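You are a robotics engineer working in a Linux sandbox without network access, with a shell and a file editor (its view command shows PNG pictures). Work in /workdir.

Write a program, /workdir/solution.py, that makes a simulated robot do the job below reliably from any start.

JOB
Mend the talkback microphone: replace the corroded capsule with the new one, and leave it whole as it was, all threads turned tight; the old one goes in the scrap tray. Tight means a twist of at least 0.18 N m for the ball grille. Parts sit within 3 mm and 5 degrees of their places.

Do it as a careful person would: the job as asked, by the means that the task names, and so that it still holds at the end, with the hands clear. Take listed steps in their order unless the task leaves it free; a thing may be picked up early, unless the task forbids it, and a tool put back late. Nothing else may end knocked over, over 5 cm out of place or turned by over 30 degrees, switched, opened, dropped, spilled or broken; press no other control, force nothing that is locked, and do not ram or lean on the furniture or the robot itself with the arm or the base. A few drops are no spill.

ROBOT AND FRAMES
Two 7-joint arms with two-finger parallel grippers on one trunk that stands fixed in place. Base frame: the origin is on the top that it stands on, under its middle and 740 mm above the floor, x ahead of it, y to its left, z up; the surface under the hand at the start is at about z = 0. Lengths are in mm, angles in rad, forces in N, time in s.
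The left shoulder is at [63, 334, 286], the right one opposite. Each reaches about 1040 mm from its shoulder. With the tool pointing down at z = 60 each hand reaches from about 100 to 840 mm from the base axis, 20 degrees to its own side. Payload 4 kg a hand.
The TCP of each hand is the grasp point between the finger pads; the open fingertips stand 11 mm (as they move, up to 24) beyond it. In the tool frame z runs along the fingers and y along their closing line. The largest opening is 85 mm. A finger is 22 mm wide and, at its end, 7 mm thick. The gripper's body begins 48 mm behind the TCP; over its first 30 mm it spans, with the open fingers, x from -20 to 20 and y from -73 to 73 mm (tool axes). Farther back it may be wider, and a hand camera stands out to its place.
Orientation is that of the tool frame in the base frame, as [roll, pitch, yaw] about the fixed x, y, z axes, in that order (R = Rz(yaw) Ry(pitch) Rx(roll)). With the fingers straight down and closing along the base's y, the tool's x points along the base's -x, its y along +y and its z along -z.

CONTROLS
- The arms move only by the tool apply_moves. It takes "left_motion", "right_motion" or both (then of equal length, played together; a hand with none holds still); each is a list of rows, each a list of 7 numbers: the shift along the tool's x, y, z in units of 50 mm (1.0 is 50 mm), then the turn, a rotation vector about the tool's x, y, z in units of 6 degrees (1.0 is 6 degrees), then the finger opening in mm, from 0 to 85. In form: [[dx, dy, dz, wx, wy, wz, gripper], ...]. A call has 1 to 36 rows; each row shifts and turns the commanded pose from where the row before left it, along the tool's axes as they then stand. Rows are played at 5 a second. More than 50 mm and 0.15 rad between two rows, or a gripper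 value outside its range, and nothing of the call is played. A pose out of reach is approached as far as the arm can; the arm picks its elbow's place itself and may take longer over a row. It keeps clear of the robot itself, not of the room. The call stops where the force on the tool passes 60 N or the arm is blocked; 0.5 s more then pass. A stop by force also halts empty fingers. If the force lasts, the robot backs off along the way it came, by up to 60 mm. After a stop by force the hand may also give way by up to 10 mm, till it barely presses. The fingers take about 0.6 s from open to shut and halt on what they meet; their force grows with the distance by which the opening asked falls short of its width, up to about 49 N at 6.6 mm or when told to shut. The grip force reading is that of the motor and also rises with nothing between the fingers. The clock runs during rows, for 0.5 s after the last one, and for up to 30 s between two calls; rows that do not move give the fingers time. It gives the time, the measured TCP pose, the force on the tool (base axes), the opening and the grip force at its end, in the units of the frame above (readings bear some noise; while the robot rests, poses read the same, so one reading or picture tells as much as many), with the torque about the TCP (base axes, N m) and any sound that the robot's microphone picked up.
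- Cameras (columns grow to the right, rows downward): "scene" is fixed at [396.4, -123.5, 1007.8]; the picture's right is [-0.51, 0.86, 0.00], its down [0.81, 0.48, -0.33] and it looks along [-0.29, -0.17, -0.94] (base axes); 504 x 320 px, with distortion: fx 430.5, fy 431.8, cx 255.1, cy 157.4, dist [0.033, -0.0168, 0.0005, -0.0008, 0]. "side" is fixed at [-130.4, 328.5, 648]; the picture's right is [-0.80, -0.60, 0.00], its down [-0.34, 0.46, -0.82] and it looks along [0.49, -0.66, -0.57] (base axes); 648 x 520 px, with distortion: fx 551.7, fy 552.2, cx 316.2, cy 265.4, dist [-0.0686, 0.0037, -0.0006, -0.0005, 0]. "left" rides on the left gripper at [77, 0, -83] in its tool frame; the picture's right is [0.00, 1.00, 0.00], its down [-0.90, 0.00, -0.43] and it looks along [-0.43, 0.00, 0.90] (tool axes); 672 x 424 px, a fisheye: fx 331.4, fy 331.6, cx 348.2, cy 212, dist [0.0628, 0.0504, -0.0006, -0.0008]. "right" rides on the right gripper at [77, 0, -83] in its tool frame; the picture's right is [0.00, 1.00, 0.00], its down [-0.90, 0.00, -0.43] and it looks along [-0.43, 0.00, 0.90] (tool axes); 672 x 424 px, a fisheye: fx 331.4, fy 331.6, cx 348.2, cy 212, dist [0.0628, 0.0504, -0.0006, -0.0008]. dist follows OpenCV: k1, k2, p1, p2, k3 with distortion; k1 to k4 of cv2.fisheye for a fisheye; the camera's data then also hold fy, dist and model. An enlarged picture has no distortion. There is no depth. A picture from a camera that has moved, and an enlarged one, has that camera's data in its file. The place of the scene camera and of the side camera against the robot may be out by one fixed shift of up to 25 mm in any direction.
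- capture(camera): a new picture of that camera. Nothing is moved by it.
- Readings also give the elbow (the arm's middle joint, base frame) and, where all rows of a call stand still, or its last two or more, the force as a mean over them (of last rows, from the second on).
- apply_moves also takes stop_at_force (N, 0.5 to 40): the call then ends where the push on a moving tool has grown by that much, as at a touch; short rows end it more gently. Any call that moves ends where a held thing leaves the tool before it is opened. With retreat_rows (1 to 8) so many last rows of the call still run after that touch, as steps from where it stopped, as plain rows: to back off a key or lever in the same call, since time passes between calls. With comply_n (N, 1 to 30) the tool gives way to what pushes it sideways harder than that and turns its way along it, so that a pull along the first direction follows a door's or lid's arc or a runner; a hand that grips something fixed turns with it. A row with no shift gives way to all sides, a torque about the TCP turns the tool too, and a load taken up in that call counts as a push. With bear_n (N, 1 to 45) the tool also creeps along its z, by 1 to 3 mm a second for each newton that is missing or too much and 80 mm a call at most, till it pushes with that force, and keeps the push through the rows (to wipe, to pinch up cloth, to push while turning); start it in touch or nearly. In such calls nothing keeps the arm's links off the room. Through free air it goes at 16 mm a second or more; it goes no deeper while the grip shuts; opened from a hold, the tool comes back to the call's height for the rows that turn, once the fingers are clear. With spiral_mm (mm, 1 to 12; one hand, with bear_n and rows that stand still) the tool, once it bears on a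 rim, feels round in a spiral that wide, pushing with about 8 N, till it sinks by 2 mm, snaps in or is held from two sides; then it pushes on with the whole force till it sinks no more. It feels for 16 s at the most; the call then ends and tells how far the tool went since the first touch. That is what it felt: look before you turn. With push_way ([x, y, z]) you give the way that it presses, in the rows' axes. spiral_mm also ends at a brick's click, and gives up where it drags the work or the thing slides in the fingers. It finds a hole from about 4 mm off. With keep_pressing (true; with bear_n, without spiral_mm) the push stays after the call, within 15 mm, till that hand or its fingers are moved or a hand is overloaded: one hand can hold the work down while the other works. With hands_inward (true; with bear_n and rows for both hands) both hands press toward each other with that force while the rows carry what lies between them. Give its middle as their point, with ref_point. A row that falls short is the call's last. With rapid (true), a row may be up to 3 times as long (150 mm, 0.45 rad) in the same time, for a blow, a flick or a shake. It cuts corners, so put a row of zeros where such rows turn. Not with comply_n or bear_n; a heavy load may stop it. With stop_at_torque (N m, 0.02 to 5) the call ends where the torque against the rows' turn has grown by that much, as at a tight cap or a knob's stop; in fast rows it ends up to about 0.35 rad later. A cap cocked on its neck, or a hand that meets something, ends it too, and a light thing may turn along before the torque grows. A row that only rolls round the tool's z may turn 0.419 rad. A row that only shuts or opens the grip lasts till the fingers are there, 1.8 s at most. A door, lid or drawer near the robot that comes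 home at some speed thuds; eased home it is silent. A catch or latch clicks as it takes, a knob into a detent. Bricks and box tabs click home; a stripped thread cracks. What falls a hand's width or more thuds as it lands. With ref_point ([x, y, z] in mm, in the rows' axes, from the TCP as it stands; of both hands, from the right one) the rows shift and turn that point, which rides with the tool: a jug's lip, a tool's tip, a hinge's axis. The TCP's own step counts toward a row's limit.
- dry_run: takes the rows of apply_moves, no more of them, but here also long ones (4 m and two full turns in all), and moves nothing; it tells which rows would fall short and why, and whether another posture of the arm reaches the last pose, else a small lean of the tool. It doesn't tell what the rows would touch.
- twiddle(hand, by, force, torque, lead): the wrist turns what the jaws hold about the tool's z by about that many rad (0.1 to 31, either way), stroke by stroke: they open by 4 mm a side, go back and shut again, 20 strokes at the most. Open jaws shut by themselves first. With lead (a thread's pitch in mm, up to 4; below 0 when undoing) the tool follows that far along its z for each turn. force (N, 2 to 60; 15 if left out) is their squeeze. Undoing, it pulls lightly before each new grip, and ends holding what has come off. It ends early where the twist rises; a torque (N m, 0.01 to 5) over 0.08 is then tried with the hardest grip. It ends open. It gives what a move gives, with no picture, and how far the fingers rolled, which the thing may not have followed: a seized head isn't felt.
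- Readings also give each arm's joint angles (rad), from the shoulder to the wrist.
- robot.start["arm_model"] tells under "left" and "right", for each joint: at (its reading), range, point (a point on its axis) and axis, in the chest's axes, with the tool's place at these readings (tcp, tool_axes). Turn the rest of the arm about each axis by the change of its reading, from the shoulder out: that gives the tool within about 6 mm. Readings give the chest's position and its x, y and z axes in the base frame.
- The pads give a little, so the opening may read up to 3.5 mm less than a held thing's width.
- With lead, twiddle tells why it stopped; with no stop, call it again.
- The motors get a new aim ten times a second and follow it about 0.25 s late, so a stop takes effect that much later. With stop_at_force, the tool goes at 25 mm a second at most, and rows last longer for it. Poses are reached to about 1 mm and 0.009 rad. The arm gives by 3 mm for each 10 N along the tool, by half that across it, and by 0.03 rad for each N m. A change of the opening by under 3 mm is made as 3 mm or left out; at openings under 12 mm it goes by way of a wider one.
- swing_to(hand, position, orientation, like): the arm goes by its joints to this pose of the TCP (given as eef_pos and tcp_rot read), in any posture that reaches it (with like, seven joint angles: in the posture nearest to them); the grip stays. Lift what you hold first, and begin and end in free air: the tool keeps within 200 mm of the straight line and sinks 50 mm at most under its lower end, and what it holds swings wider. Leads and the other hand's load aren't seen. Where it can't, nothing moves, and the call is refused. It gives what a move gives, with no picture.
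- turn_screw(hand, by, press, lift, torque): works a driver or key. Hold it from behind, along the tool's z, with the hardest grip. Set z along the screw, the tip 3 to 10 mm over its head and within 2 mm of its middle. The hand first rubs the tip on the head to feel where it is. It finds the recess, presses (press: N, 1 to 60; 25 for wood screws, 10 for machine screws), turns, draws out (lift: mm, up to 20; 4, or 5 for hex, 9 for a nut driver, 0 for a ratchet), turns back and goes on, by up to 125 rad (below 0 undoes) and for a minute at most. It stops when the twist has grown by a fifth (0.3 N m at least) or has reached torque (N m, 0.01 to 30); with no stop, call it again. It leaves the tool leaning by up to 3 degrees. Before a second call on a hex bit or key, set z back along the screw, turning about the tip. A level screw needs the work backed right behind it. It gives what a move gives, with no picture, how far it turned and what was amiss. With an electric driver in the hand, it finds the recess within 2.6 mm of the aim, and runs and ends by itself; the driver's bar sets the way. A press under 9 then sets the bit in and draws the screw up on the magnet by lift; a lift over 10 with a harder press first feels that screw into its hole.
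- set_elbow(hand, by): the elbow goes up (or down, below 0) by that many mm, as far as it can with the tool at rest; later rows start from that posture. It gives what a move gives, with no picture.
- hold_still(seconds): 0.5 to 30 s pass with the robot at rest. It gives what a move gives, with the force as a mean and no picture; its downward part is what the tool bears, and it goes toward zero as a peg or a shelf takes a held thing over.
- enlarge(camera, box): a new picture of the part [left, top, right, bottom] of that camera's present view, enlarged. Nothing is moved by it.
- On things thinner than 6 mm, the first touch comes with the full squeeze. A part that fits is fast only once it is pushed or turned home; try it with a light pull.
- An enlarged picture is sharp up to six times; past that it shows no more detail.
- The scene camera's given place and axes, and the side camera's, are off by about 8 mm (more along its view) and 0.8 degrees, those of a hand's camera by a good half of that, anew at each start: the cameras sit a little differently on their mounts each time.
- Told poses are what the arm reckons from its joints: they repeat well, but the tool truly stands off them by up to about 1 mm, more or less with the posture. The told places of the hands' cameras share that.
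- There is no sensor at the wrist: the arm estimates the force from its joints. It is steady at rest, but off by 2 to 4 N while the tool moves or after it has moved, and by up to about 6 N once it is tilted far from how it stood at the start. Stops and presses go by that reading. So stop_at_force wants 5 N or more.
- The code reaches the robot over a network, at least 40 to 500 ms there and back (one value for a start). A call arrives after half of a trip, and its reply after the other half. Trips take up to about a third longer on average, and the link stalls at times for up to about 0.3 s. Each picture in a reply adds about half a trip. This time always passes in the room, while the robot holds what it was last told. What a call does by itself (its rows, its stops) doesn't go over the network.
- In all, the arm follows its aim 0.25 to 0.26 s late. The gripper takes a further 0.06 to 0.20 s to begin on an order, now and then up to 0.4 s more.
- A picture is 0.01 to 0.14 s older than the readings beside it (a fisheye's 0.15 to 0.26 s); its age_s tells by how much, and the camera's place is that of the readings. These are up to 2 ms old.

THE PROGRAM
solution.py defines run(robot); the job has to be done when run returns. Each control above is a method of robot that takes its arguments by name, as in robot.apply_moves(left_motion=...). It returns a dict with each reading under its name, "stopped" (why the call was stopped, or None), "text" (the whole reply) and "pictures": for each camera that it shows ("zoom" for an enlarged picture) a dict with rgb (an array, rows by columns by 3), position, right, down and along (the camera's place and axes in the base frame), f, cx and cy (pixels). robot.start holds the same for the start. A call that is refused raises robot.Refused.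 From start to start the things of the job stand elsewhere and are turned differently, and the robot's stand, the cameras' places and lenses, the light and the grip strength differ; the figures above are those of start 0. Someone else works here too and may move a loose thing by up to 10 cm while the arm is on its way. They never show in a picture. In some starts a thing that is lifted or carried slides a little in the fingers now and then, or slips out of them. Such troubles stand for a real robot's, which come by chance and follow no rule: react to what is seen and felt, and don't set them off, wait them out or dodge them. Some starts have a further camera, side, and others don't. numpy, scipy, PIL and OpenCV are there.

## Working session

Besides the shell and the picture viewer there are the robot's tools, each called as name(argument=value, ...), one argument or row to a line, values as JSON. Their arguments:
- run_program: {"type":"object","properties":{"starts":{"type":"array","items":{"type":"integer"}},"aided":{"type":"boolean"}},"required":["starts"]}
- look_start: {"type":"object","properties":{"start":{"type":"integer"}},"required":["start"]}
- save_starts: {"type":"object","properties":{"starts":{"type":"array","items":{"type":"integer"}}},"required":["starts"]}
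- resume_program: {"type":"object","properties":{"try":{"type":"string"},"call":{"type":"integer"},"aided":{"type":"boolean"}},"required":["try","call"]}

Start 0 reads:
time_s: 0.0
left_eef_pos: [542.9, -22.7, 338.1]
left_tcp_rot: [-3.142, 0.0, -3.141]
left_ft_force: [0.0, 0.0, 0.0]
left_torque: [0.0, 0.0, 0.0]
left_gripper_width: 85.1
left_finger_force: 0.0
left_joint angles: [0.646, 0.756, 0.058, 0.637, -0.04, 1.751, 2.529]
left_elbow: [294.0, 160.0, 592.0]
right_eef_pos: [397.0, -485.5, 396.7]
right_tcp_rot: [3.14, 0.0, -3.141]
right_ft_force: [0.0, 0.0, 0.1]
right_torque: [-0.01, 0.0, 0.01]
right_gripper_width: 85.1
right_finger_force: 0.1
right_joint angles: [0.115, 0.143, 0.663, 1.442, -0.089, 1.588, -2.601]
right_elbow: [123.9, -329.1, 702.0]
chest position: [-0.1, -0.3, 285.8]
chest axes: [[1.0, 0.0, 0.0], [0.0, 1.0, 0.0], [0.0, 0.0, 1.0]]
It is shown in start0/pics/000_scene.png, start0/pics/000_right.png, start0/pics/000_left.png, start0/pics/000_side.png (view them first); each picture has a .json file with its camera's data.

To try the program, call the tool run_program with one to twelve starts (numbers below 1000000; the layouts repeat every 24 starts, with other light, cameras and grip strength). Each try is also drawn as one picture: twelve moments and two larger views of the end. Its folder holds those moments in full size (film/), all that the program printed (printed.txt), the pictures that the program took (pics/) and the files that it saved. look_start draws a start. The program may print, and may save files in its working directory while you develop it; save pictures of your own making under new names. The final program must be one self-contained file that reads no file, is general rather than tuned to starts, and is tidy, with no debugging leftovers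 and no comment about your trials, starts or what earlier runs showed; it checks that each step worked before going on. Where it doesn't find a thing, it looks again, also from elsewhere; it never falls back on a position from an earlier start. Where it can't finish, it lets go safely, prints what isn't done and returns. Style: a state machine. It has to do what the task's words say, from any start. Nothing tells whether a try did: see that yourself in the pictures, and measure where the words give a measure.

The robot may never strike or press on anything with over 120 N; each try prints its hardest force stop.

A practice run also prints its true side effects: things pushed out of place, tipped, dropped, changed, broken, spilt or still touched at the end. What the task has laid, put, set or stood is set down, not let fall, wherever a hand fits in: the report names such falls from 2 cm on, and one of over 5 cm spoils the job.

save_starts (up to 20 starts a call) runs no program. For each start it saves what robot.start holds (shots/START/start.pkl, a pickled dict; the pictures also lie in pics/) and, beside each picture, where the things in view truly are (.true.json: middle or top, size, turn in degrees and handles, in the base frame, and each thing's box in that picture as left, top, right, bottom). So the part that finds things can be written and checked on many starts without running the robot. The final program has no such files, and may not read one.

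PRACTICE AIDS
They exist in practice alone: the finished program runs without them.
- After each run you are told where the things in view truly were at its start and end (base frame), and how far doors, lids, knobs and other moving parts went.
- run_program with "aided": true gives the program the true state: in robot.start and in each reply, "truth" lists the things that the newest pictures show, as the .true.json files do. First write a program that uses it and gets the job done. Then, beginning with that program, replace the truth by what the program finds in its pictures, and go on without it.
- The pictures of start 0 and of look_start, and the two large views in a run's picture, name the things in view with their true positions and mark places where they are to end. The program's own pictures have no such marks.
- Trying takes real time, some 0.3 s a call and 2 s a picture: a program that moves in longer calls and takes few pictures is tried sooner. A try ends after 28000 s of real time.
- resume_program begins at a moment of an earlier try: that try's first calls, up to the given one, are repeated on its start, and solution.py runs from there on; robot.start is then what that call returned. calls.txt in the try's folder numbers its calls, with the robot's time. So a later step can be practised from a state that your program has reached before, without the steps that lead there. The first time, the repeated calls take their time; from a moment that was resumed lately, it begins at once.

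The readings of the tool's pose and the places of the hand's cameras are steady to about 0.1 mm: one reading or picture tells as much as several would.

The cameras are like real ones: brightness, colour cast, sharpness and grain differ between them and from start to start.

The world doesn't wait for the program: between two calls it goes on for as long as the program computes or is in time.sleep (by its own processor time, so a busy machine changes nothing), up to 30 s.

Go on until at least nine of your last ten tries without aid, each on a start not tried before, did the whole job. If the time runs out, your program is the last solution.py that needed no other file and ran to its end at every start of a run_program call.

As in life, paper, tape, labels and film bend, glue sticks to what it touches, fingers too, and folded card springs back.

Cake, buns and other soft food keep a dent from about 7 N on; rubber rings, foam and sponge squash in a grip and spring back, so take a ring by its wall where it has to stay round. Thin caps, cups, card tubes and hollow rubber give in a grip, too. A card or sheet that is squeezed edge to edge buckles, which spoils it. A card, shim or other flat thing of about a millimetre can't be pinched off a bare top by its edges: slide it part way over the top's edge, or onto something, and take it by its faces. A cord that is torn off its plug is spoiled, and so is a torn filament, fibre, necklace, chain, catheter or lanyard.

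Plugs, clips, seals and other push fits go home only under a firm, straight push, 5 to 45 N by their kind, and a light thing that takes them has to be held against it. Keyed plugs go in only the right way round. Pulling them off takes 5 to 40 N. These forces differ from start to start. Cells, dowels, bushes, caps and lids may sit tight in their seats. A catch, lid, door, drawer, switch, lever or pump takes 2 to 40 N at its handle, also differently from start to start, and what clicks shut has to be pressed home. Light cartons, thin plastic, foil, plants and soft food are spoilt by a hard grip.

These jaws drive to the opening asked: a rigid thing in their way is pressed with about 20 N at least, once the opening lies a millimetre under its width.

```bash
cd /workdir; ls -laR . | head -60; cat start0/pics/*.json; nproc; free -g; python3 -c "import cv2, numpy, scipy; print(cv2.__version__, numpy.__version__, scipy.__version__)"; python3 --version; pip list 2>/dev/null
```

```text
.:
total 16
drwxr-xr-x  4 agent agent 4096 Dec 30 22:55 .
drwxr-xr-x 22 root  root  4096 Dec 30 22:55 ..
drwxr-xr-x  2 agent agent 4096 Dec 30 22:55 pics
drwxr-xr-x  3 agent agent 4096 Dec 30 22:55 start0

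./pics:
total 8
drwxr-xr-x 2 agent agent 4096 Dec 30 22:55 .
drwxr-xr-x 4 agent agent 4096 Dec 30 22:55 ..

./start0:
total 12
drwxr-xr-x 3 agent agent 4096 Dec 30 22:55 .
drwxr-xr-x 4 agent agent 4096 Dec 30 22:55 ..
drwxr-xr-x 2 agent agent 4096 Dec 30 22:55 pics

./start0/pics:
total 1652
drwxr-xr-x 2 agent agent   4096 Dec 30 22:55 .
drwxr-xr-x 3 agent agent   4096 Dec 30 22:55 ..
-rw-r--r-- 1 agent agent    270 Jan  1  1970 000_left.json
-rw-r--r-- 1 agent agent 372002 Jan  1  1970 000_left.png
-rw-r--r-- 1 agent agent    268 Jan  1  1970 000_right.json
-rw-r--r-- 1 agent agent 461288 Jan  1  1970 000_right.png
-rw-r--r-- 1 agent agent    274 Jan  1  1970 000_scene.json
-rw-r--r-- 1 agent agent 234743 Jan  1  1970 000_scene.png
-rw-r--r-- 1 agent agent    277 Jan  1  1970 000_side.json
-rw-r--r-- 1 agent agent 591998 Jan  1  1970 000_side.png
{"position": [466.0, -22.3, 421.4], "right": [-0.0007, 1.0, -0.0001], "down": [0.9029, 0.0007, 0.4298], "along": [0.4298, 0.0002, -0.9029], "f": 331.4, "cx": 348.2, "cy": 212.0, "fy": 331.6, "dist": [0.0628, 0.0504, -0.0006, -0.0008], "model": "fisheye", "age_s": 0.184}{"position": [319.7, -485.3, 479.6], "right": [-0.0004, 1.0, 0.0009], "down": [0.903, -0.0001, 0.4297], "along": [0.4297, 0.001, -0.903], "f": 331.4, "cx": 348.2, "cy": 212.0, "fy": 331.6, "dist": [0.0628, 0.0504, -0.0006, -0.0008], "model": "fisheye", "age_s": 0.199}{"position": [396.4, -123.5, 1007.8], "right": [-0.5071, 0.8619, 0.0], "down": [0.8132, 0.4785, -0.3313], "along": [-0.2855, -0.168, -0.9435], "f": 430.5, "cx": 255.1, "cy": 157.4, "fy": 431.8, "dist": [0.033, -0.0168, 0.0005, -0.0008, 0], "model": "radial", "age_s": 0.125}{"position": [-130.4, 328.5, 648.0], "right": [-0.8032, -0.5958, 0.0], "down": [-0.3384, 0.4562, -0.8231], "along": [0.4904, -0.6611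, -0.5679], "f": 551.7, "cx": 316.2, "cy": 265.4, "fy": 552.2, "dist": [-0.0686, 0.0037, -0.0006, -0.0005, 0], "model": "radial", "age_s": 0.113}2
               total        used        free      shared  buff/cache   available
Mem:               3           0           3           0           0           3
Swap:              0           0           0
4.12.0 2.3.5 1.16.1
Python 3.13.15
```

View /workdir/start0/pics/000_scene.png

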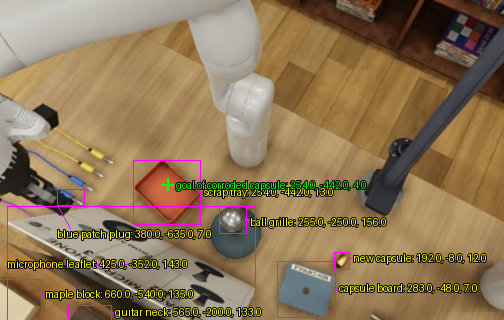

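View /workdir/start0/pics/000_right.png

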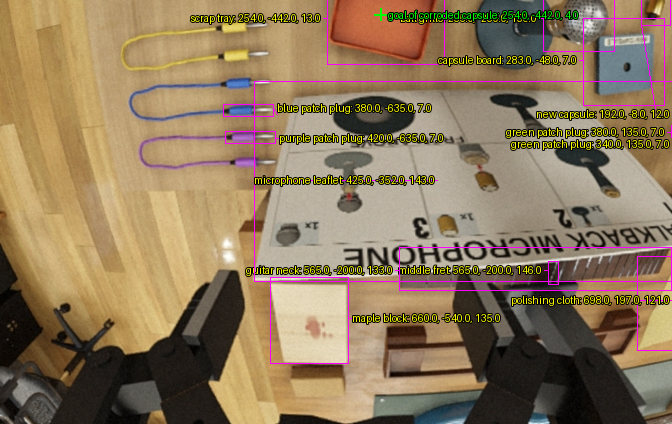

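View /workdir/start0/pics/000_left.png

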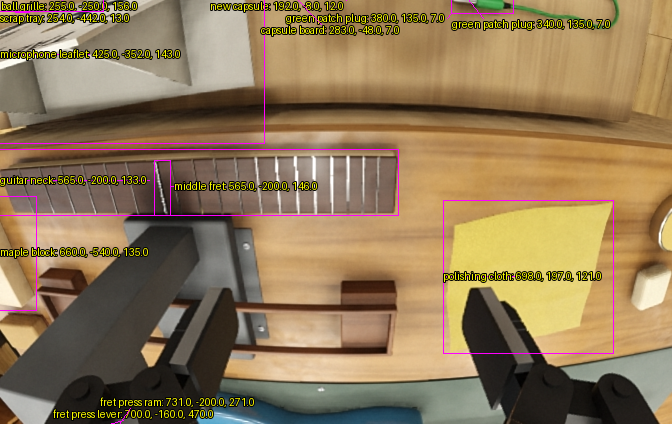

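View /workdir/start0/pics/000_side.png

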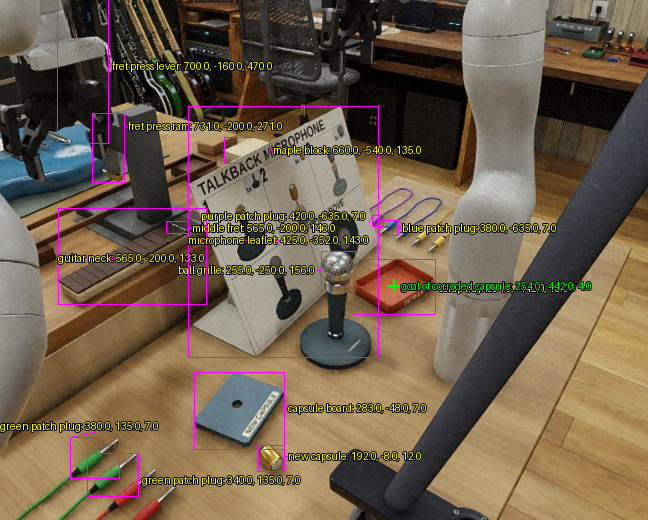

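save_starts(
  starts=[0,1,2,3,4,5,6,7,8,9,10,11,12,13,14,15,16,17,18,19],
)

```text
shots/0: start.pkl, pics/000_scene.true.json, pics/000_right.true.json, pics/000_left.true.json, pics/000_side.true.json
start 1: the simulator could not run this start; take another
shots/2: start.pkl, pics/000_scene.true.json, pics/000_right.true.json, pics/000_left.true.json, pics/000_side.true.json
shots/3: start.pkl, pics/000_scene.true.json, pics/000_right.true.json, pics/000_left.true.json, pics/000_side.true.json
shots/4: start.pkl, pics/000_scene.true.json, pics/000_right.true.json, pics/000_left.true.json, pics/000_side.true.json
shots/5: start.pkl, pics/000_scene.true.json, pics/000_right.true.json, pics/000_left.true.json, pics/000_side.true.json
shots/6: start.pkl, pics/000_scene.true.json, pics/000_right.true.json, pics/000_left.true.json, pics/000_side.true.json
shots/7: start.pkl, pics/000_scene.true.json, pics/000_right.true.json, pics/000_left.true.json, pics/000_side.true.json
shots/8: start.pkl, pics/000_scene.true.json, pics/000_right.true.json, pics/000_left.true.json, pics/000_side.true.json
shots/9: start.pkl, pics/000_scene.true.json, pics/000_right.true.json, pics/000_left.true.json, pics/000_side.true.json
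shots/10: start.pkl, pics/000_scene.true.json, pics/000_right.true.json, pics/000_left.true.json, pics/000_side.true.json
start 11: the simulator could not run this start; take another
shots/12: start.pkl, pics/000_scene.true.json, pics/000_right.true.json, pics/000_left.true.json, pics/000_side.true.json
shots/13: start.pkl, pics/000_scene.true.json, pics/000_right.true.json, pics/000_left.true.json, pics/000_side.true.json
shots/14: start.pkl, pics/000_scene.true.json, pics/000_right.true.json, pics/000_left.true.json, pics/000_side.true.json
shots/15: start.pkl, pics/000_scene.true.json, pics/000_right.true.json, pics/000_left.true.json, pics/000_side.true.json
shots/16: start.pkl, pics/000_scene.true.json, pics/000_right.true.json, pics/000_left.true.json, pics/000_side.true.json
shots/17: start.pkl, pics/000_scene.true.json, pics/000_right.true.json, pics/000_left.true.json, pics/000_side.true.json
shots/18: start.pkl, pics/000_scene.true.json, pics/000_right.true.json, pics/000_left.true.json, pics/000_side.true.json
shots/19: start.pkl, pics/000_scene.true.json, pics/000_right.true.json, pics/000_left.true.json, pics/000_side.true.json
```

look_start(
  start=1,
)

```text
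start 1: the simulator could not run this start; take another
```

save_starts(
  starts=[20,21,22,23,24,25,26,27,28,29,30,31,32,33,34,35],
)

```text
shots/20: start.pkl, pics/000_scene.true.json, pics/000_right.true.json, pics/000_left.true.json, pics/000_side.true.json
shots/21: start.pkl, pics/000_scene.true.json, pics/000_right.true.json, pics/000_left.true.json, pics/000_side.true.json
shots/22: start.pkl, pics/000_scene.true.json, pics/000_right.true.json, pics/000_left.true.json, pics/000_side.true.json
shots/23: start.pkl, pics/000_scene.true.json, pics/000_right.true.json, pics/000_left.true.json, pics/000_side.true.json
shots/24: start.pkl, pics/000_scene.true.json, pics/000_right.true.json, pics/000_left.true.json, pics/000_side.true.json
shots/25: start.pkl, pics/000_scene.true.json, pics/000_right.true.json, pics/000_left.true.json, pics/000_side.true.json
shots/26: start.pkl, pics/000_scene.true.json, pics/000_right.true.json, pics/000_left.true.json, pics/000_side.true.json
shots/27: start.pkl, pics/000_scene.true.json, pics/000_right.true.json, pics/000_left.true.json, pics/000_side.true.json
shots/28: start.pkl, pics/000_scene.true.json, pics/000_right.true.json, pics/000_left.true.json, pics/000_side.true.json
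shots/29: start.pkl, pics/000_scene.true.json, pics/000_right.true.json, pics/000_left.true.json, pics/000_side.true.json
shots/30: start.pkl, pics/000_scene.true.json, pics/000_right.true.json, pics/000_left.true.json, pics/000_side.true.json
shots/31: start.pkl, pics/000_scene.true.json, pics/000_right.true.json, pics/000_left.true.json, pics/000_side.true.json
shots/32: start.pkl, pics/000_scene.true.json, pics/000_right.true.json, pics/000_left.true.json, pics/000_side.true.json
shots/33: start.pkl, pics/000_scene.true.json, pics/000_right.true.json, pics/000_left.true.json, pics/000_side.true.json
shots/34: start.pkl, pics/000_scene.true.json, pics/000_right.true.json, pics/000_left.true.json, pics/000_side.true.json
shots/35: start.pkl, pics/000_scene.true.json, pics/000_right.true.json, pics/000_left.true.json, pics/000_side.true.json
```

```bash
cd /workdir; ls shots shots/0 shots/0/pics; cat shots/0/pics/*.true.json; python3 -c "
import pickle
d=pickle.load(open('shots/0/start.pkl','rb'))
for k,v in d.items():
    if k=='pictures':
        for c,p in v.items(): print(c,{kk:(vv if kk!='rgb' else vv.shape) for kk,vv in p.items()})
    else: print(k,repr(v))
"
```

```text
shots:
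0
10
12
13
14
15
16
17
18
19
2
20
21
22
23
24
25
26
27
28
29
3
30
31
32
33
34
35
4
5
6
7
8
9

shots/0:
pics
start.pkl

shots/0/pics:
000_left.json
000_left.png
000_left.true.json
000_right.json
000_right.png
000_right.true.json
000_scene.json
000_scene.png
000_scene.true.json
000_side.json
000_side.png
000_side.true.json
{"time_s": 0.0, "things": [{"name": "new capsule", "centre": [192.0, -8.0, 12.0], "size": [23.0, 23.0, 33.0], "yaw": -13.0, "tilt": 90, "foot_top_z": [0.0, 23.0], "box": [350, -188, 378, -151]}, {"name": "ball grille", "centre": [255.0, -250.0, 156.0], "size": [53.0, 53.0, 56.0], "yaw": -90.0, "tilt": 0, "foot_top_z": [128.0, 184.0], "box": [1, -194, 124, -94]}, {"name": "scrap", "top": [254.0, -442.0, 4.0], "size": [124.0, 94.0], "yaw": -102.0}, {"name": "fret press lever", "centre": [700.0, -160.0, 470.0], "handles": [[700.0, -160.0, 545.0]], "moves": "turns", "axis": [0.0, 1.0, 0.0], "pivot": [700.0, -160.0, 295.0], "now": -0.0, "shut_open": [0.0, 100.0], "box": [53, 440, 193, 627]}, {"name": "middle fret", "centre": [565.0, -200.0, 146.0], "moves": "slides", "axis": [0.0, 0.0, -1.0], "now": 0.0, "shut_open": [0.0, 2.0], "box": [154, 160, 170, 215]}, {"name": "fret press ram", "centre": [731.0, -200.0, 271.0], "moves": "slides", "axis": [0.0, 0.0, -1.0], "now": 0.0, "shut_open": [0.0, 25.0], "box": [100, 451, 160, 521]}, {"name": "guitar neck", "centre": [565.0, -200.0, 133.0], "size": [440.0, 56.0, 25.0], "yaw": 90.0, "tilt": 0, "foot_top_z": [120.0, 145.0], "box": [-1, 149, 398, 215]}, {"name": "microphone leaflet", "centre": [425.0, -352.0, 143.0], "size": [420.0, 145.0, 287.0], "yaw": -87.0, "tilt": 0, "foot_top_z": [0.0, 287.0], "box": [-85, -37, 264, 143]}, {"name": "polishing cloth", "centre": [698.0, 197.0, 121.0], "corners": [[616.0, 88.0, 121.0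], [811.0, 116.0, 121.0], [783.0, 313.0, 121.0], [588.0, 285.0, 121.0]], "top_z": 123.0, "own_corners": [[783.0, 313.0, 121.0], [588.0, 285.0, 121.0], [616.0, 88.0, 121.0], [811.0, 116.0, 121.0]], "lies_open": 1.0, "box": [443, 200, 613, 353]}, {"name": "maple block", "centre": [660.0, -540.0, 135.0], "size": [100.0, 160.0, 30.0], "yaw": 90.0, "tilt": 0, "foot_top_z": [120.0, 150.0], "box": [-69, 196, 36, 310]}, {"name": "green patch plug", "centre": [380.0, 135.0, 7.0], "size": [14.0, 14.0, 75.0], "yaw": -178.0, "tilt": 90, "foot_top_z": [0.0, 14.0], "box": [451, -6, 513, 13]}, {"name": "scrap tray", "centre": [254.0, -442.0, 13.0], "size": [130.0, 100.0, 25.0], "yaw": -102.0, "tilt": 0, "foot_top_z": [0.0, 25.0], "box": [-45, -142, 103, 11]}, {"name": "blue patch plug", "centre": [380.0, -635.0, 7.0], "size": [14.0, 14.0, 75.0], "yaw": 2.0, "tilt": 90, "foot_top_z": [0.0, 14.0]}, {"name": "purple patch plug", "centre": [420.0, -635.0, 7.0], "size": [14.0, 14.0, 75.0], "yaw": 2.0, "tilt": 90, "foot_top_z": [0.0, 14.0]}, {"name": "capsule board", "centre": [283.0, -48.0, 7.0], "size": [110.0, 90.0, 14.0], "yaw": -78.0, "tilt": 0, "foot_top_z": [0.0, 14.0], "box": [261, -138, 382, -38]}, {"name": "green patch plug", "centre": [340.0, 135.0, 7.0], "size": [14.0, 14.0, 75.0], "yaw": -178.0, "tilt": 90, "foot_top_z": [0.0, 14.0], "box": [452, -41, 515, -21]}]}{"time_s": 0.0, "things": [{"name": "new capsule", "centre": [192.0, -8.0, 12.0], "size": [23.0, 23.0, 33.0], "yaw": -13.0, "tilt": 90, "foot_top_z": [0.0, 23.0], "box": [641, -8, 670, 25]}, {"name": "ball grille", "centre": [255.0, -250.0, 156.0], "size": [53.0, 53.0, 56.0], "yaw": -90.0, "tilt": 0, "foot_top_z": [128.0, 184.0], "box": [543, -17, 614, 51]}, {"name": "scrap", "top": [254.0, -442.0, 4.0], "size": [124.0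, 94.0], "yaw": -102.0}, {"name": "fret press lever", "centre": [700.0, -160.0, 470.0], "handles": [[700.0, -160.0, 545.0]], "moves": "turns", "axis": [0.0, 1.0, 0.0], "pivot": [700.0, -160.0, 295.0], "now": -0.0, "shut_open": [0.0, 100.0]}, {"name": "middle fret", "centre": [565.0, -200.0, 146.0], "moves": "slides", "axis": [0.0, 0.0, -1.0], "now": 0.0, "shut_open": [0.0, 2.0], "box": [548, 261, 558, 284]}, {"name": "fret press ram", "centre": [731.0, -200.0, 271.0], "moves": "slides", "axis": [0.0, 0.0, -1.0], "now": 0.0, "shut_open": [0.0, 25.0]}, {"name": "guitar neck", "centre": [565.0, -200.0, 133.0], "size": [440.0, 56.0, 25.0], "yaw": 90.0, "tilt": 0, "foot_top_z": [120.0, 145.0], "box": [399, 247, 671, 290]}, {"name": "microphone leaflet", "centre": [425.0, -352.0, 143.0], "size": [420.0, 145.0, 287.0], "yaw": -87.0, "tilt": 0, "foot_top_z": [0.0, 287.0], "box": [254, 81, 705, 281]}, {"name": "polishing cloth", "centre": [698.0, 197.0, 121.0], "corners": [[616.0, 88.0, 121.0], [811.0, 116.0, 121.0], [783.0, 313.0, 121.0], [588.0, 285.0, 121.0]], "top_z": 123.0, "own_corners": [[783.0, 313.0, 121.0], [588.0, 285.0, 121.0], [616.0, 88.0, 121.0], [811.0, 116.0, 121.0]], "lies_open": 1.0, "box": [637, 256, 741, 350]}, {"name": "maple block", "centre": [660.0, -540.0, 135.0], "size": [100.0, 160.0, 30.0], "yaw": 90.0, "tilt": 0, "foot_top_z": [120.0, 150.0], "box": [270, 277, 348, 363]}, {"name": "green patch plug", "centre": [380.0, 135.0, 7.0], "size": [14.0, 14.0, 75.0], "yaw": -178.0, "tilt": 90, "foot_top_z": [0.0, 14.0], "box": [671, 125, 700, 137]}, {"name": "scrap tray", "centre": [254.0, -442.0, 13.0], "size": [130.0, 100.0, 25.0], "yaw": -102.0, "tilt": 0, "foot_top_z": [0.0, 25.0], "box": [327, -31, 444, 64]}, {"name": "blue patch plug", "centre": [380.0,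 -635.0, 7.0], "size": [14.0, 14.0, 75.0], "yaw": 2.0, "tilt": 90, "foot_top_z": [0.0, 14.0], "box": [223, 104, 273, 116]}, {"name": "purple patch plug", "centre": [420.0, -635.0, 7.0], "size": [14.0, 14.0, 75.0], "yaw": 2.0, "tilt": 90, "foot_top_z": [0.0, 14.0], "box": [225, 131, 275, 143]}, {"name": "capsule board", "centre": [283.0, -48.0, 7.0], "size": [110.0, 90.0, 14.0], "yaw": -78.0, "tilt": 0, "foot_top_z": [0.0, 14.0], "box": [583, 18, 664, 105]}, {"name": "green patch plug", "centre": [340.0, 135.0, 7.0], "size": [14.0, 14.0, 75.0], "yaw": -178.0, "tilt": 90, "foot_top_z": [0.0, 14.0], "box": [677, 103, 706, 116]}]}{"time_s": 0.0, "things": [{"name": "new capsule", "centre": [192.0, -8.0, 12.0], "size": [23.0, 23.0, 33.0], "yaw": -13.0, "tilt": 90, "foot_top_z": [0.0, 23.0], "box": [334, 252, 349, 269]}, {"name": "ball grille", "centre": [255.0, -250.0, 156.0], "size": [53.0, 53.0, 56.0], "yaw": -90.0, "tilt": 0, "foot_top_z": [128.0, 184.0], "box": [219, 206, 246, 233]}, {"name": "scrap", "top": [254.0, -442.0, 4.0], "size": [124.0, 94.0], "yaw": -102.0}, {"name": "fret press lever", "centre": [700.0, -160.0, 470.0], "handles": [[700.0, -160.0, 545.0]], "moves": "turns", "axis": [0.0, 1.0, 0.0], "pivot": [700.0, -160.0, 295.0], "now": -0.0, "shut_open": [0.0, 100.0]}, {"name": "middle fret", "centre": [565.0, -200.0, 146.0], "moves": "slides", "axis": [0.0, 0.0, -1.0], "now": 0.0, "shut_open": [0.0, 2.0]}, {"name": "fret press ram", "centre": [731.0, -200.0, 271.0], "moves": "slides", "axis": [0.0, 0.0, -1.0], "now": 0.0, "shut_open": [0.0, 25.0]}, {"name": "guitar neck", "centre": [565.0, -200.0, 133.0], "size": [440.0, 56.0, 25.0], "yaw": 90.0, "tilt": 0, "foot_top_z": [120.0, 145.0], "box": [68, 305, 111, 323]}, {"name": "microphone leaflet", "centre": [425.0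, -352.0, 143.0], "size": [420.0, 145.0, 287.0], "yaw": -87.0, "tilt": 0, "foot_top_z": [0.0, 287.0], "box": [7, 206, 255, 323]}, {"name": "polishing cloth", "centre": [698.0, 197.0, 121.0], "corners": [[616.0, 88.0, 121.0], [811.0, 116.0, 121.0], [783.0, 313.0, 121.0], [588.0, 285.0, 121.0]], "top_z": 123.0, "own_corners": [[783.0, 313.0, 121.0], [588.0, 285.0, 121.0], [616.0, 88.0, 121.0], [811.0, 116.0, 121.0]], "lies_open": 1.0}, {"name": "maple block", "centre": [660.0, -540.0, 135.0], "size": [100.0, 160.0, 30.0], "yaw": 90.0, "tilt": 0, "foot_top_z": [120.0, 150.0], "box": [-6, 279, 41, 323]}, {"name": "green patch plug", "centre": [380.0, 135.0, 7.0], "size": [14.0, 14.0, 75.0], "yaw": -178.0, "tilt": 90, "foot_top_z": [0.0, 14.0]}, {"name": "scrap tray", "centre": [254.0, -442.0, 13.0], "size": [130.0, 100.0, 25.0], "yaw": -102.0, "tilt": 0, "foot_top_z": [0.0, 25.0], "box": [133, 160, 200, 224]}, {"name": "blue patch plug", "centre": [380.0, -635.0, 7.0], "size": [14.0, 14.0, 75.0], "yaw": 2.0, "tilt": 90, "foot_top_z": [0.0, 14.0], "box": [57, 189, 84, 205]}, {"name": "purple patch plug", "centre": [420.0, -635.0, 7.0], "size": [14.0, 14.0, 75.0], "yaw": 2.0, "tilt": 90, "foot_top_z": [0.0, 14.0]}, {"name": "capsule board", "centre": [283.0, -48.0, 7.0], "size": [110.0, 90.0, 14.0], "yaw": -78.0, "tilt": 0, "foot_top_z": [0.0, 14.0], "box": [277, 261, 335, 317]}, {"name": "green patch plug", "centre": [340.0, 135.0, 7.0], "size": [14.0, 14.0, 75.0], "yaw": -178.0, "tilt": 90, "foot_top_z": [0.0, 14.0]}]}{"time_s": 0.0, "things": [{"name": "new capsule", "centre": [192.0, -8.0, 12.0], "size": [23.0, 23.0, 33.0], "yaw": -13.0, "tilt": 90, "foot_top_z": [0.0, 23.0], "box": [258, 445, 284, 471]}, {"name": "ball grille", "centre": [255.0, -250.0, 156.0], "size": [53.0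, 53.0, 56.0], "yaw": -90.0, "tilt": 0, "foot_top_z": [128.0, 184.0], "box": [321, 251, 355, 291]}, {"name": "scrap", "top": [254.0, -442.0, 4.0], "size": [124.0, 94.0], "yaw": -102.0}, {"name": "fret press lever", "centre": [700.0, -160.0, 470.0], "handles": [[700.0, -160.0, 545.0]], "moves": "turns", "axis": [0.0, 1.0, 0.0], "pivot": [700.0, -160.0, 295.0], "now": -0.0, "shut_open": [0.0, 100.0], "box": [57, -7, 108, 143]}, {"name": "middle fret", "centre": [565.0, -200.0, 146.0], "moves": "slides", "axis": [0.0, 0.0, -1.0], "now": 0.0, "shut_open": [0.0, 2.0], "box": [166, 221, 188, 233]}, {"name": "fret press ram", "centre": [731.0, -200.0, 271.0], "moves": "slides", "axis": [0.0, 0.0, -1.0], "now": 0.0, "shut_open": [0.0, 25.0], "box": [92, 113, 124, 182]}, {"name": "guitar neck", "centre": [565.0, -200.0, 133.0], "size": [440.0, 56.0, 25.0], "yaw": 90.0, "tilt": 0, "foot_top_z": [120.0, 145.0], "box": [58, 208, 206, 304]}, {"name": "microphone leaflet", "centre": [425.0, -352.0, 143.0], "size": [420.0, 145.0, 287.0], "yaw": -87.0, "tilt": 0, "foot_top_z": [0.0, 287.0], "box": [188, 106, 378, 357]}, {"name": "polishing cloth", "centre": [698.0, 197.0, 121.0], "corners": [[616.0, 88.0, 121.0], [811.0, 116.0, 121.0], [783.0, 313.0, 121.0], [588.0, 285.0, 121.0]], "top_z": 123.0, "own_corners": [[783.0, 313.0, 121.0], [588.0, 285.0, 121.0], [616.0, 88.0, 121.0], [811.0, 116.0, 121.0]], "lies_open": 1.0}, {"name": "maple block", "centre": [660.0, -540.0, 135.0], "size": [100.0, 160.0, 30.0], "yaw": 90.0, "tilt": 0, "foot_top_z": [120.0, 150.0], "box": [224, 137, 269, 163]}, {"name": "green patch plug", "centre": [380.0, 135.0, 7.0], "size": [14.0, 14.0, 75.0], "yaw": -178.0, "tilt": 90, "foot_top_z": [0.0, 14.0], "box": [70, 437, 119, 478]}, {"name": "scrap tray", "centre":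 [254.0, -442.0, 13.0], "size": [130.0, 100.0, 25.0], "yaw": -102.0, "tilt": 0, "foot_top_z": [0.0, 25.0], "box": [353, 259, 435, 314]}, {"name": "blue patch plug", "centre": [380.0, -635.0, 7.0], "size": [14.0, 14.0, 75.0], "yaw": 2.0, "tilt": 90, "foot_top_z": [0.0, 14.0], "box": [379, 220, 398, 235]}, {"name": "purple patch plug", "centre": [420.0, -635.0, 7.0], "size": [14.0, 14.0, 75.0], "yaw": 2.0, "tilt": 90, "foot_top_z": [0.0, 14.0], "box": [372, 215, 383, 226]}, {"name": "capsule board", "centre": [283.0, -48.0, 7.0], "size": [110.0, 90.0, 14.0], "yaw": -78.0, "tilt": 0, "foot_top_z": [0.0, 14.0], "box": [194, 372, 284, 449]}, {"name": "green patch plug", "centre": [340.0, 135.0, 7.0], "size": [14.0, 14.0, 75.0], "yaw": -178.0, "tilt": 90, "foot_top_z": [0.0, 14.0], "box": [87, 453, 138, 496]}]}stopped None
text 'time_s: 0.0\nleft_eef_pos: [542.9, -22.7, 338.1]\nleft_tcp_rot: [-3.142, 0.0, -3.141]\nleft_ft_force: [0.0, 0.0, 0.0]\nleft_torque: [0.0, 0.0, 0.0]\nleft_gripper_width: 85.1\nleft_finger_force: 0.0\nleft_joint angles: [0.646, 0.756, 0.058, 0.637, -0.04, 1.751, 2.529]\nleft_elbow: [294.0, 160.0, 592.0]\nright_eef_pos: [397.0, -485.5, 396.7]\nright_tcp_rot: [3.14, 0.0, -3.141]\nright_ft_force: [0.0, 0.0, 0.1]\nright_torque: [-0.01, 0.0, 0.01]\nright_gripper_width: 85.1\nright_finger_force: 0.1\nright_joint angles: [0.115, 0.143, 0.663, 1.442, -0.089, 1.588, -2.601]\nright_elbow: [123.9, -329.1, 702.0]\nchest position: [-0.1, -0.3, 285.8]\nchest axes: [[1.0, 0.0, 0.0], [0.0, 1.0, 0.0], [0.0, 0.0, 1.0]]'
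time_s 0.0
left_eef_pos [542.9, -22.7, 338.1]
left_tcp_rot [-3.142, 0.0, -3.141]
left_ft_force [0.0, 0.0, 0.0]
left_torque [0.0, 0.0, 0.0]
left_gripper_width 85.1
left_finger_force 0.0
left_joint angles [0.646, 0.756, 0.058, 0.637, -0.04, 1.751, 2.529]
left_elbow [294.0, 160.0, 592.0]
right_eef_pos [397.0, -485.5, 396.7]
right_tcp_rot [3.14, 0.0, -3.141]
right_ft_force [0.0, 0.0, 0.1]
right_torque [-0.01, 0.0, 0.01]
right_gripper_width 85.1
right_finger_force 0.1
right_joint angles [0.115, 0.143, 0.663, 1.442, -0.089, 1.588, -2.601]
right_elbow [123.9, -329.1, 702.0]
chest position [-0.1, -0.3, 285.8]
chest axes [[1.0, 0.0, 0.0], [0.0, 1.0, 0.0], [0.0, 0.0, 1.0]]
scene {'position': array([ 396.4, -123.5, 1007.8]), 'right': array([-0.5071,  0.8619,  0.    ]), 'down': array([ 0.8132,  0.4785, -0.3313]), 'along': array([-0.2855, -0.168 , -0.9435]), 'f': 430.5, 'cx': 255.1, 'cy': 157.4, 'fy': 431.8, 'dist': array([ 0.033 , -0.0168,  0.0005, -0.0008,  0.    ]), 'model': 'radial', 'age_s': 0.125, 'rgb': (320, 504, 3)}
right {'position': array([ 319.7, -485.3,  479.6]), 'right': array([-4.e-04,  1.e+00,  9.e-04]), 'down': array([ 9.030e-01, -1.000e-04,  4.297e-01]), 'along': array([ 0.4297,  0.001 , -0.903 ]), 'f': 331.4, 'cx': 348.2, 'cy': 212.0, 'fy': 331.6, 'dist': array([ 0.0628,  0.0504, -0.0006, -0.0008]), 'model': 'fisheye', 'age_s': 0.199, 'rgb': (424, 672, 3)}
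left {'position': array([466. , -22.3, 421.4]), 'right': array([-7.e-04,  1.e+00, -1.e-04]), 'down': array([9.029e-01, 7.000e-04, 4.298e-01]), 'along': array([ 4.298e-01,  2.000e-04, -9.029e-01]), 'f': 331.4, 'cx': 348.2, 'cy': 212.0, 'fy': 331.6, 'dist': array([ 0.0628,  0.0504, -0.0006, -0.0008]), 'model': 'fisheye', 'age_s': 0.184, 'rgb': (424, 672, 3)}
side {'position': array([-130.4,  328.5,  648. ]), 'right': array([-0.8032, -0.5958,  0.    ]), 'down': array([-0.3384,  0.4562, -0.8231]), 'along': array([ 0.4904, -0.6611, -0.5679]), 'f': 551.7, 'cx': 316.2, 'cy': 265.4, 'fy': 552.2, 'dist': array([-0.0686,  0.0037, -0.0006, -0.0005,  0.    ]), 'model': 'radial', 'age_s': 0.113, 'rgb': (520, 648, 3)}
arm_model {'left': {'at': [0.64664, 0.75538, 0.05725, 0.63635, -0.03997, 1.75057, 2.52951], 'range': [[-3.05433, 3.05433], [-2.19911, 2.19911], [-3.05433, 3.05433], [0.03491, 2.53073], [-3.05433, 3.05433], [-2.04204, 2.04204], [-3.05433, 3.05433]], 'point': [[60.0, 330.0, -128.3], [63.2, 334.3, 0.0], [182.2, 252.5, 153.2], [293.7, 160.3, 306.1], [457.9, 37.3, 343.1], [543.1, -22.8, 362.0], [543.0, -22.9, 194.6]], 'axis': [[0.0, 0.0, -1.0], [0.6025, 0.7981, 0.0], [0.5472, -0.4131, 0.728], [0.5682, 0.8219, 0.0393], [0.8053, -0.5653, 0.1788], [0.5745, 0.8185, 0.0], [0.0, 0.0, -1.0]], 'slides': [False, False, False, False, False, False, False], 'tcp': [543.0, -22.9, 52.5], 'tool_axes': [[-1.0, 0.0, 0.0], [0.0, 1.0, 0.0], [0.0, 0.0, -1.0]]}, 'right': {'at': [0.11537, 0.14277, 0.66357, 1.44199, -0.08849, 1.58738, -2.60002], 'range': [[-3.05433, 3.05433], [-2.19911, 2.19911], [-3.05433, 3.05433], [0.03491, 2.53073], [-3.05433, 3.05433], [-2.04204, 2.04204], [-3.05433, 3.05433]], 'point': [[60.0, -330.0, -128.3], [60.6, -335.3, 0.0], [91.1, -338.2, 208.3], [124.1, -329.3, 416.0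], [305.9, -431.4, 418.7], [396.8, -485.9, 420.4], [396.8, -485.6, 253.0]], 'axis': [[0.0, 0.0, 1.0], [-0.1151, 0.9934, 0.0], [-0.1414, -0.0164, -0.9898], [0.515, 0.8527, -0.0876], [-0.8566, 0.5157, -0.016], [0.5157, 0.8568, 0.0006], [0.0002, -0.0009, 1.0]], 'slides': [False, False, False, False, False, False, False], 'tcp': [396.8, -485.4, 110.9], 'tool_axes': [[-1.0, 0.0003, 0.0002], [0.0003, 1.0, 0.0009], [-0.0002, 0.0009, -1.0]]}}
```

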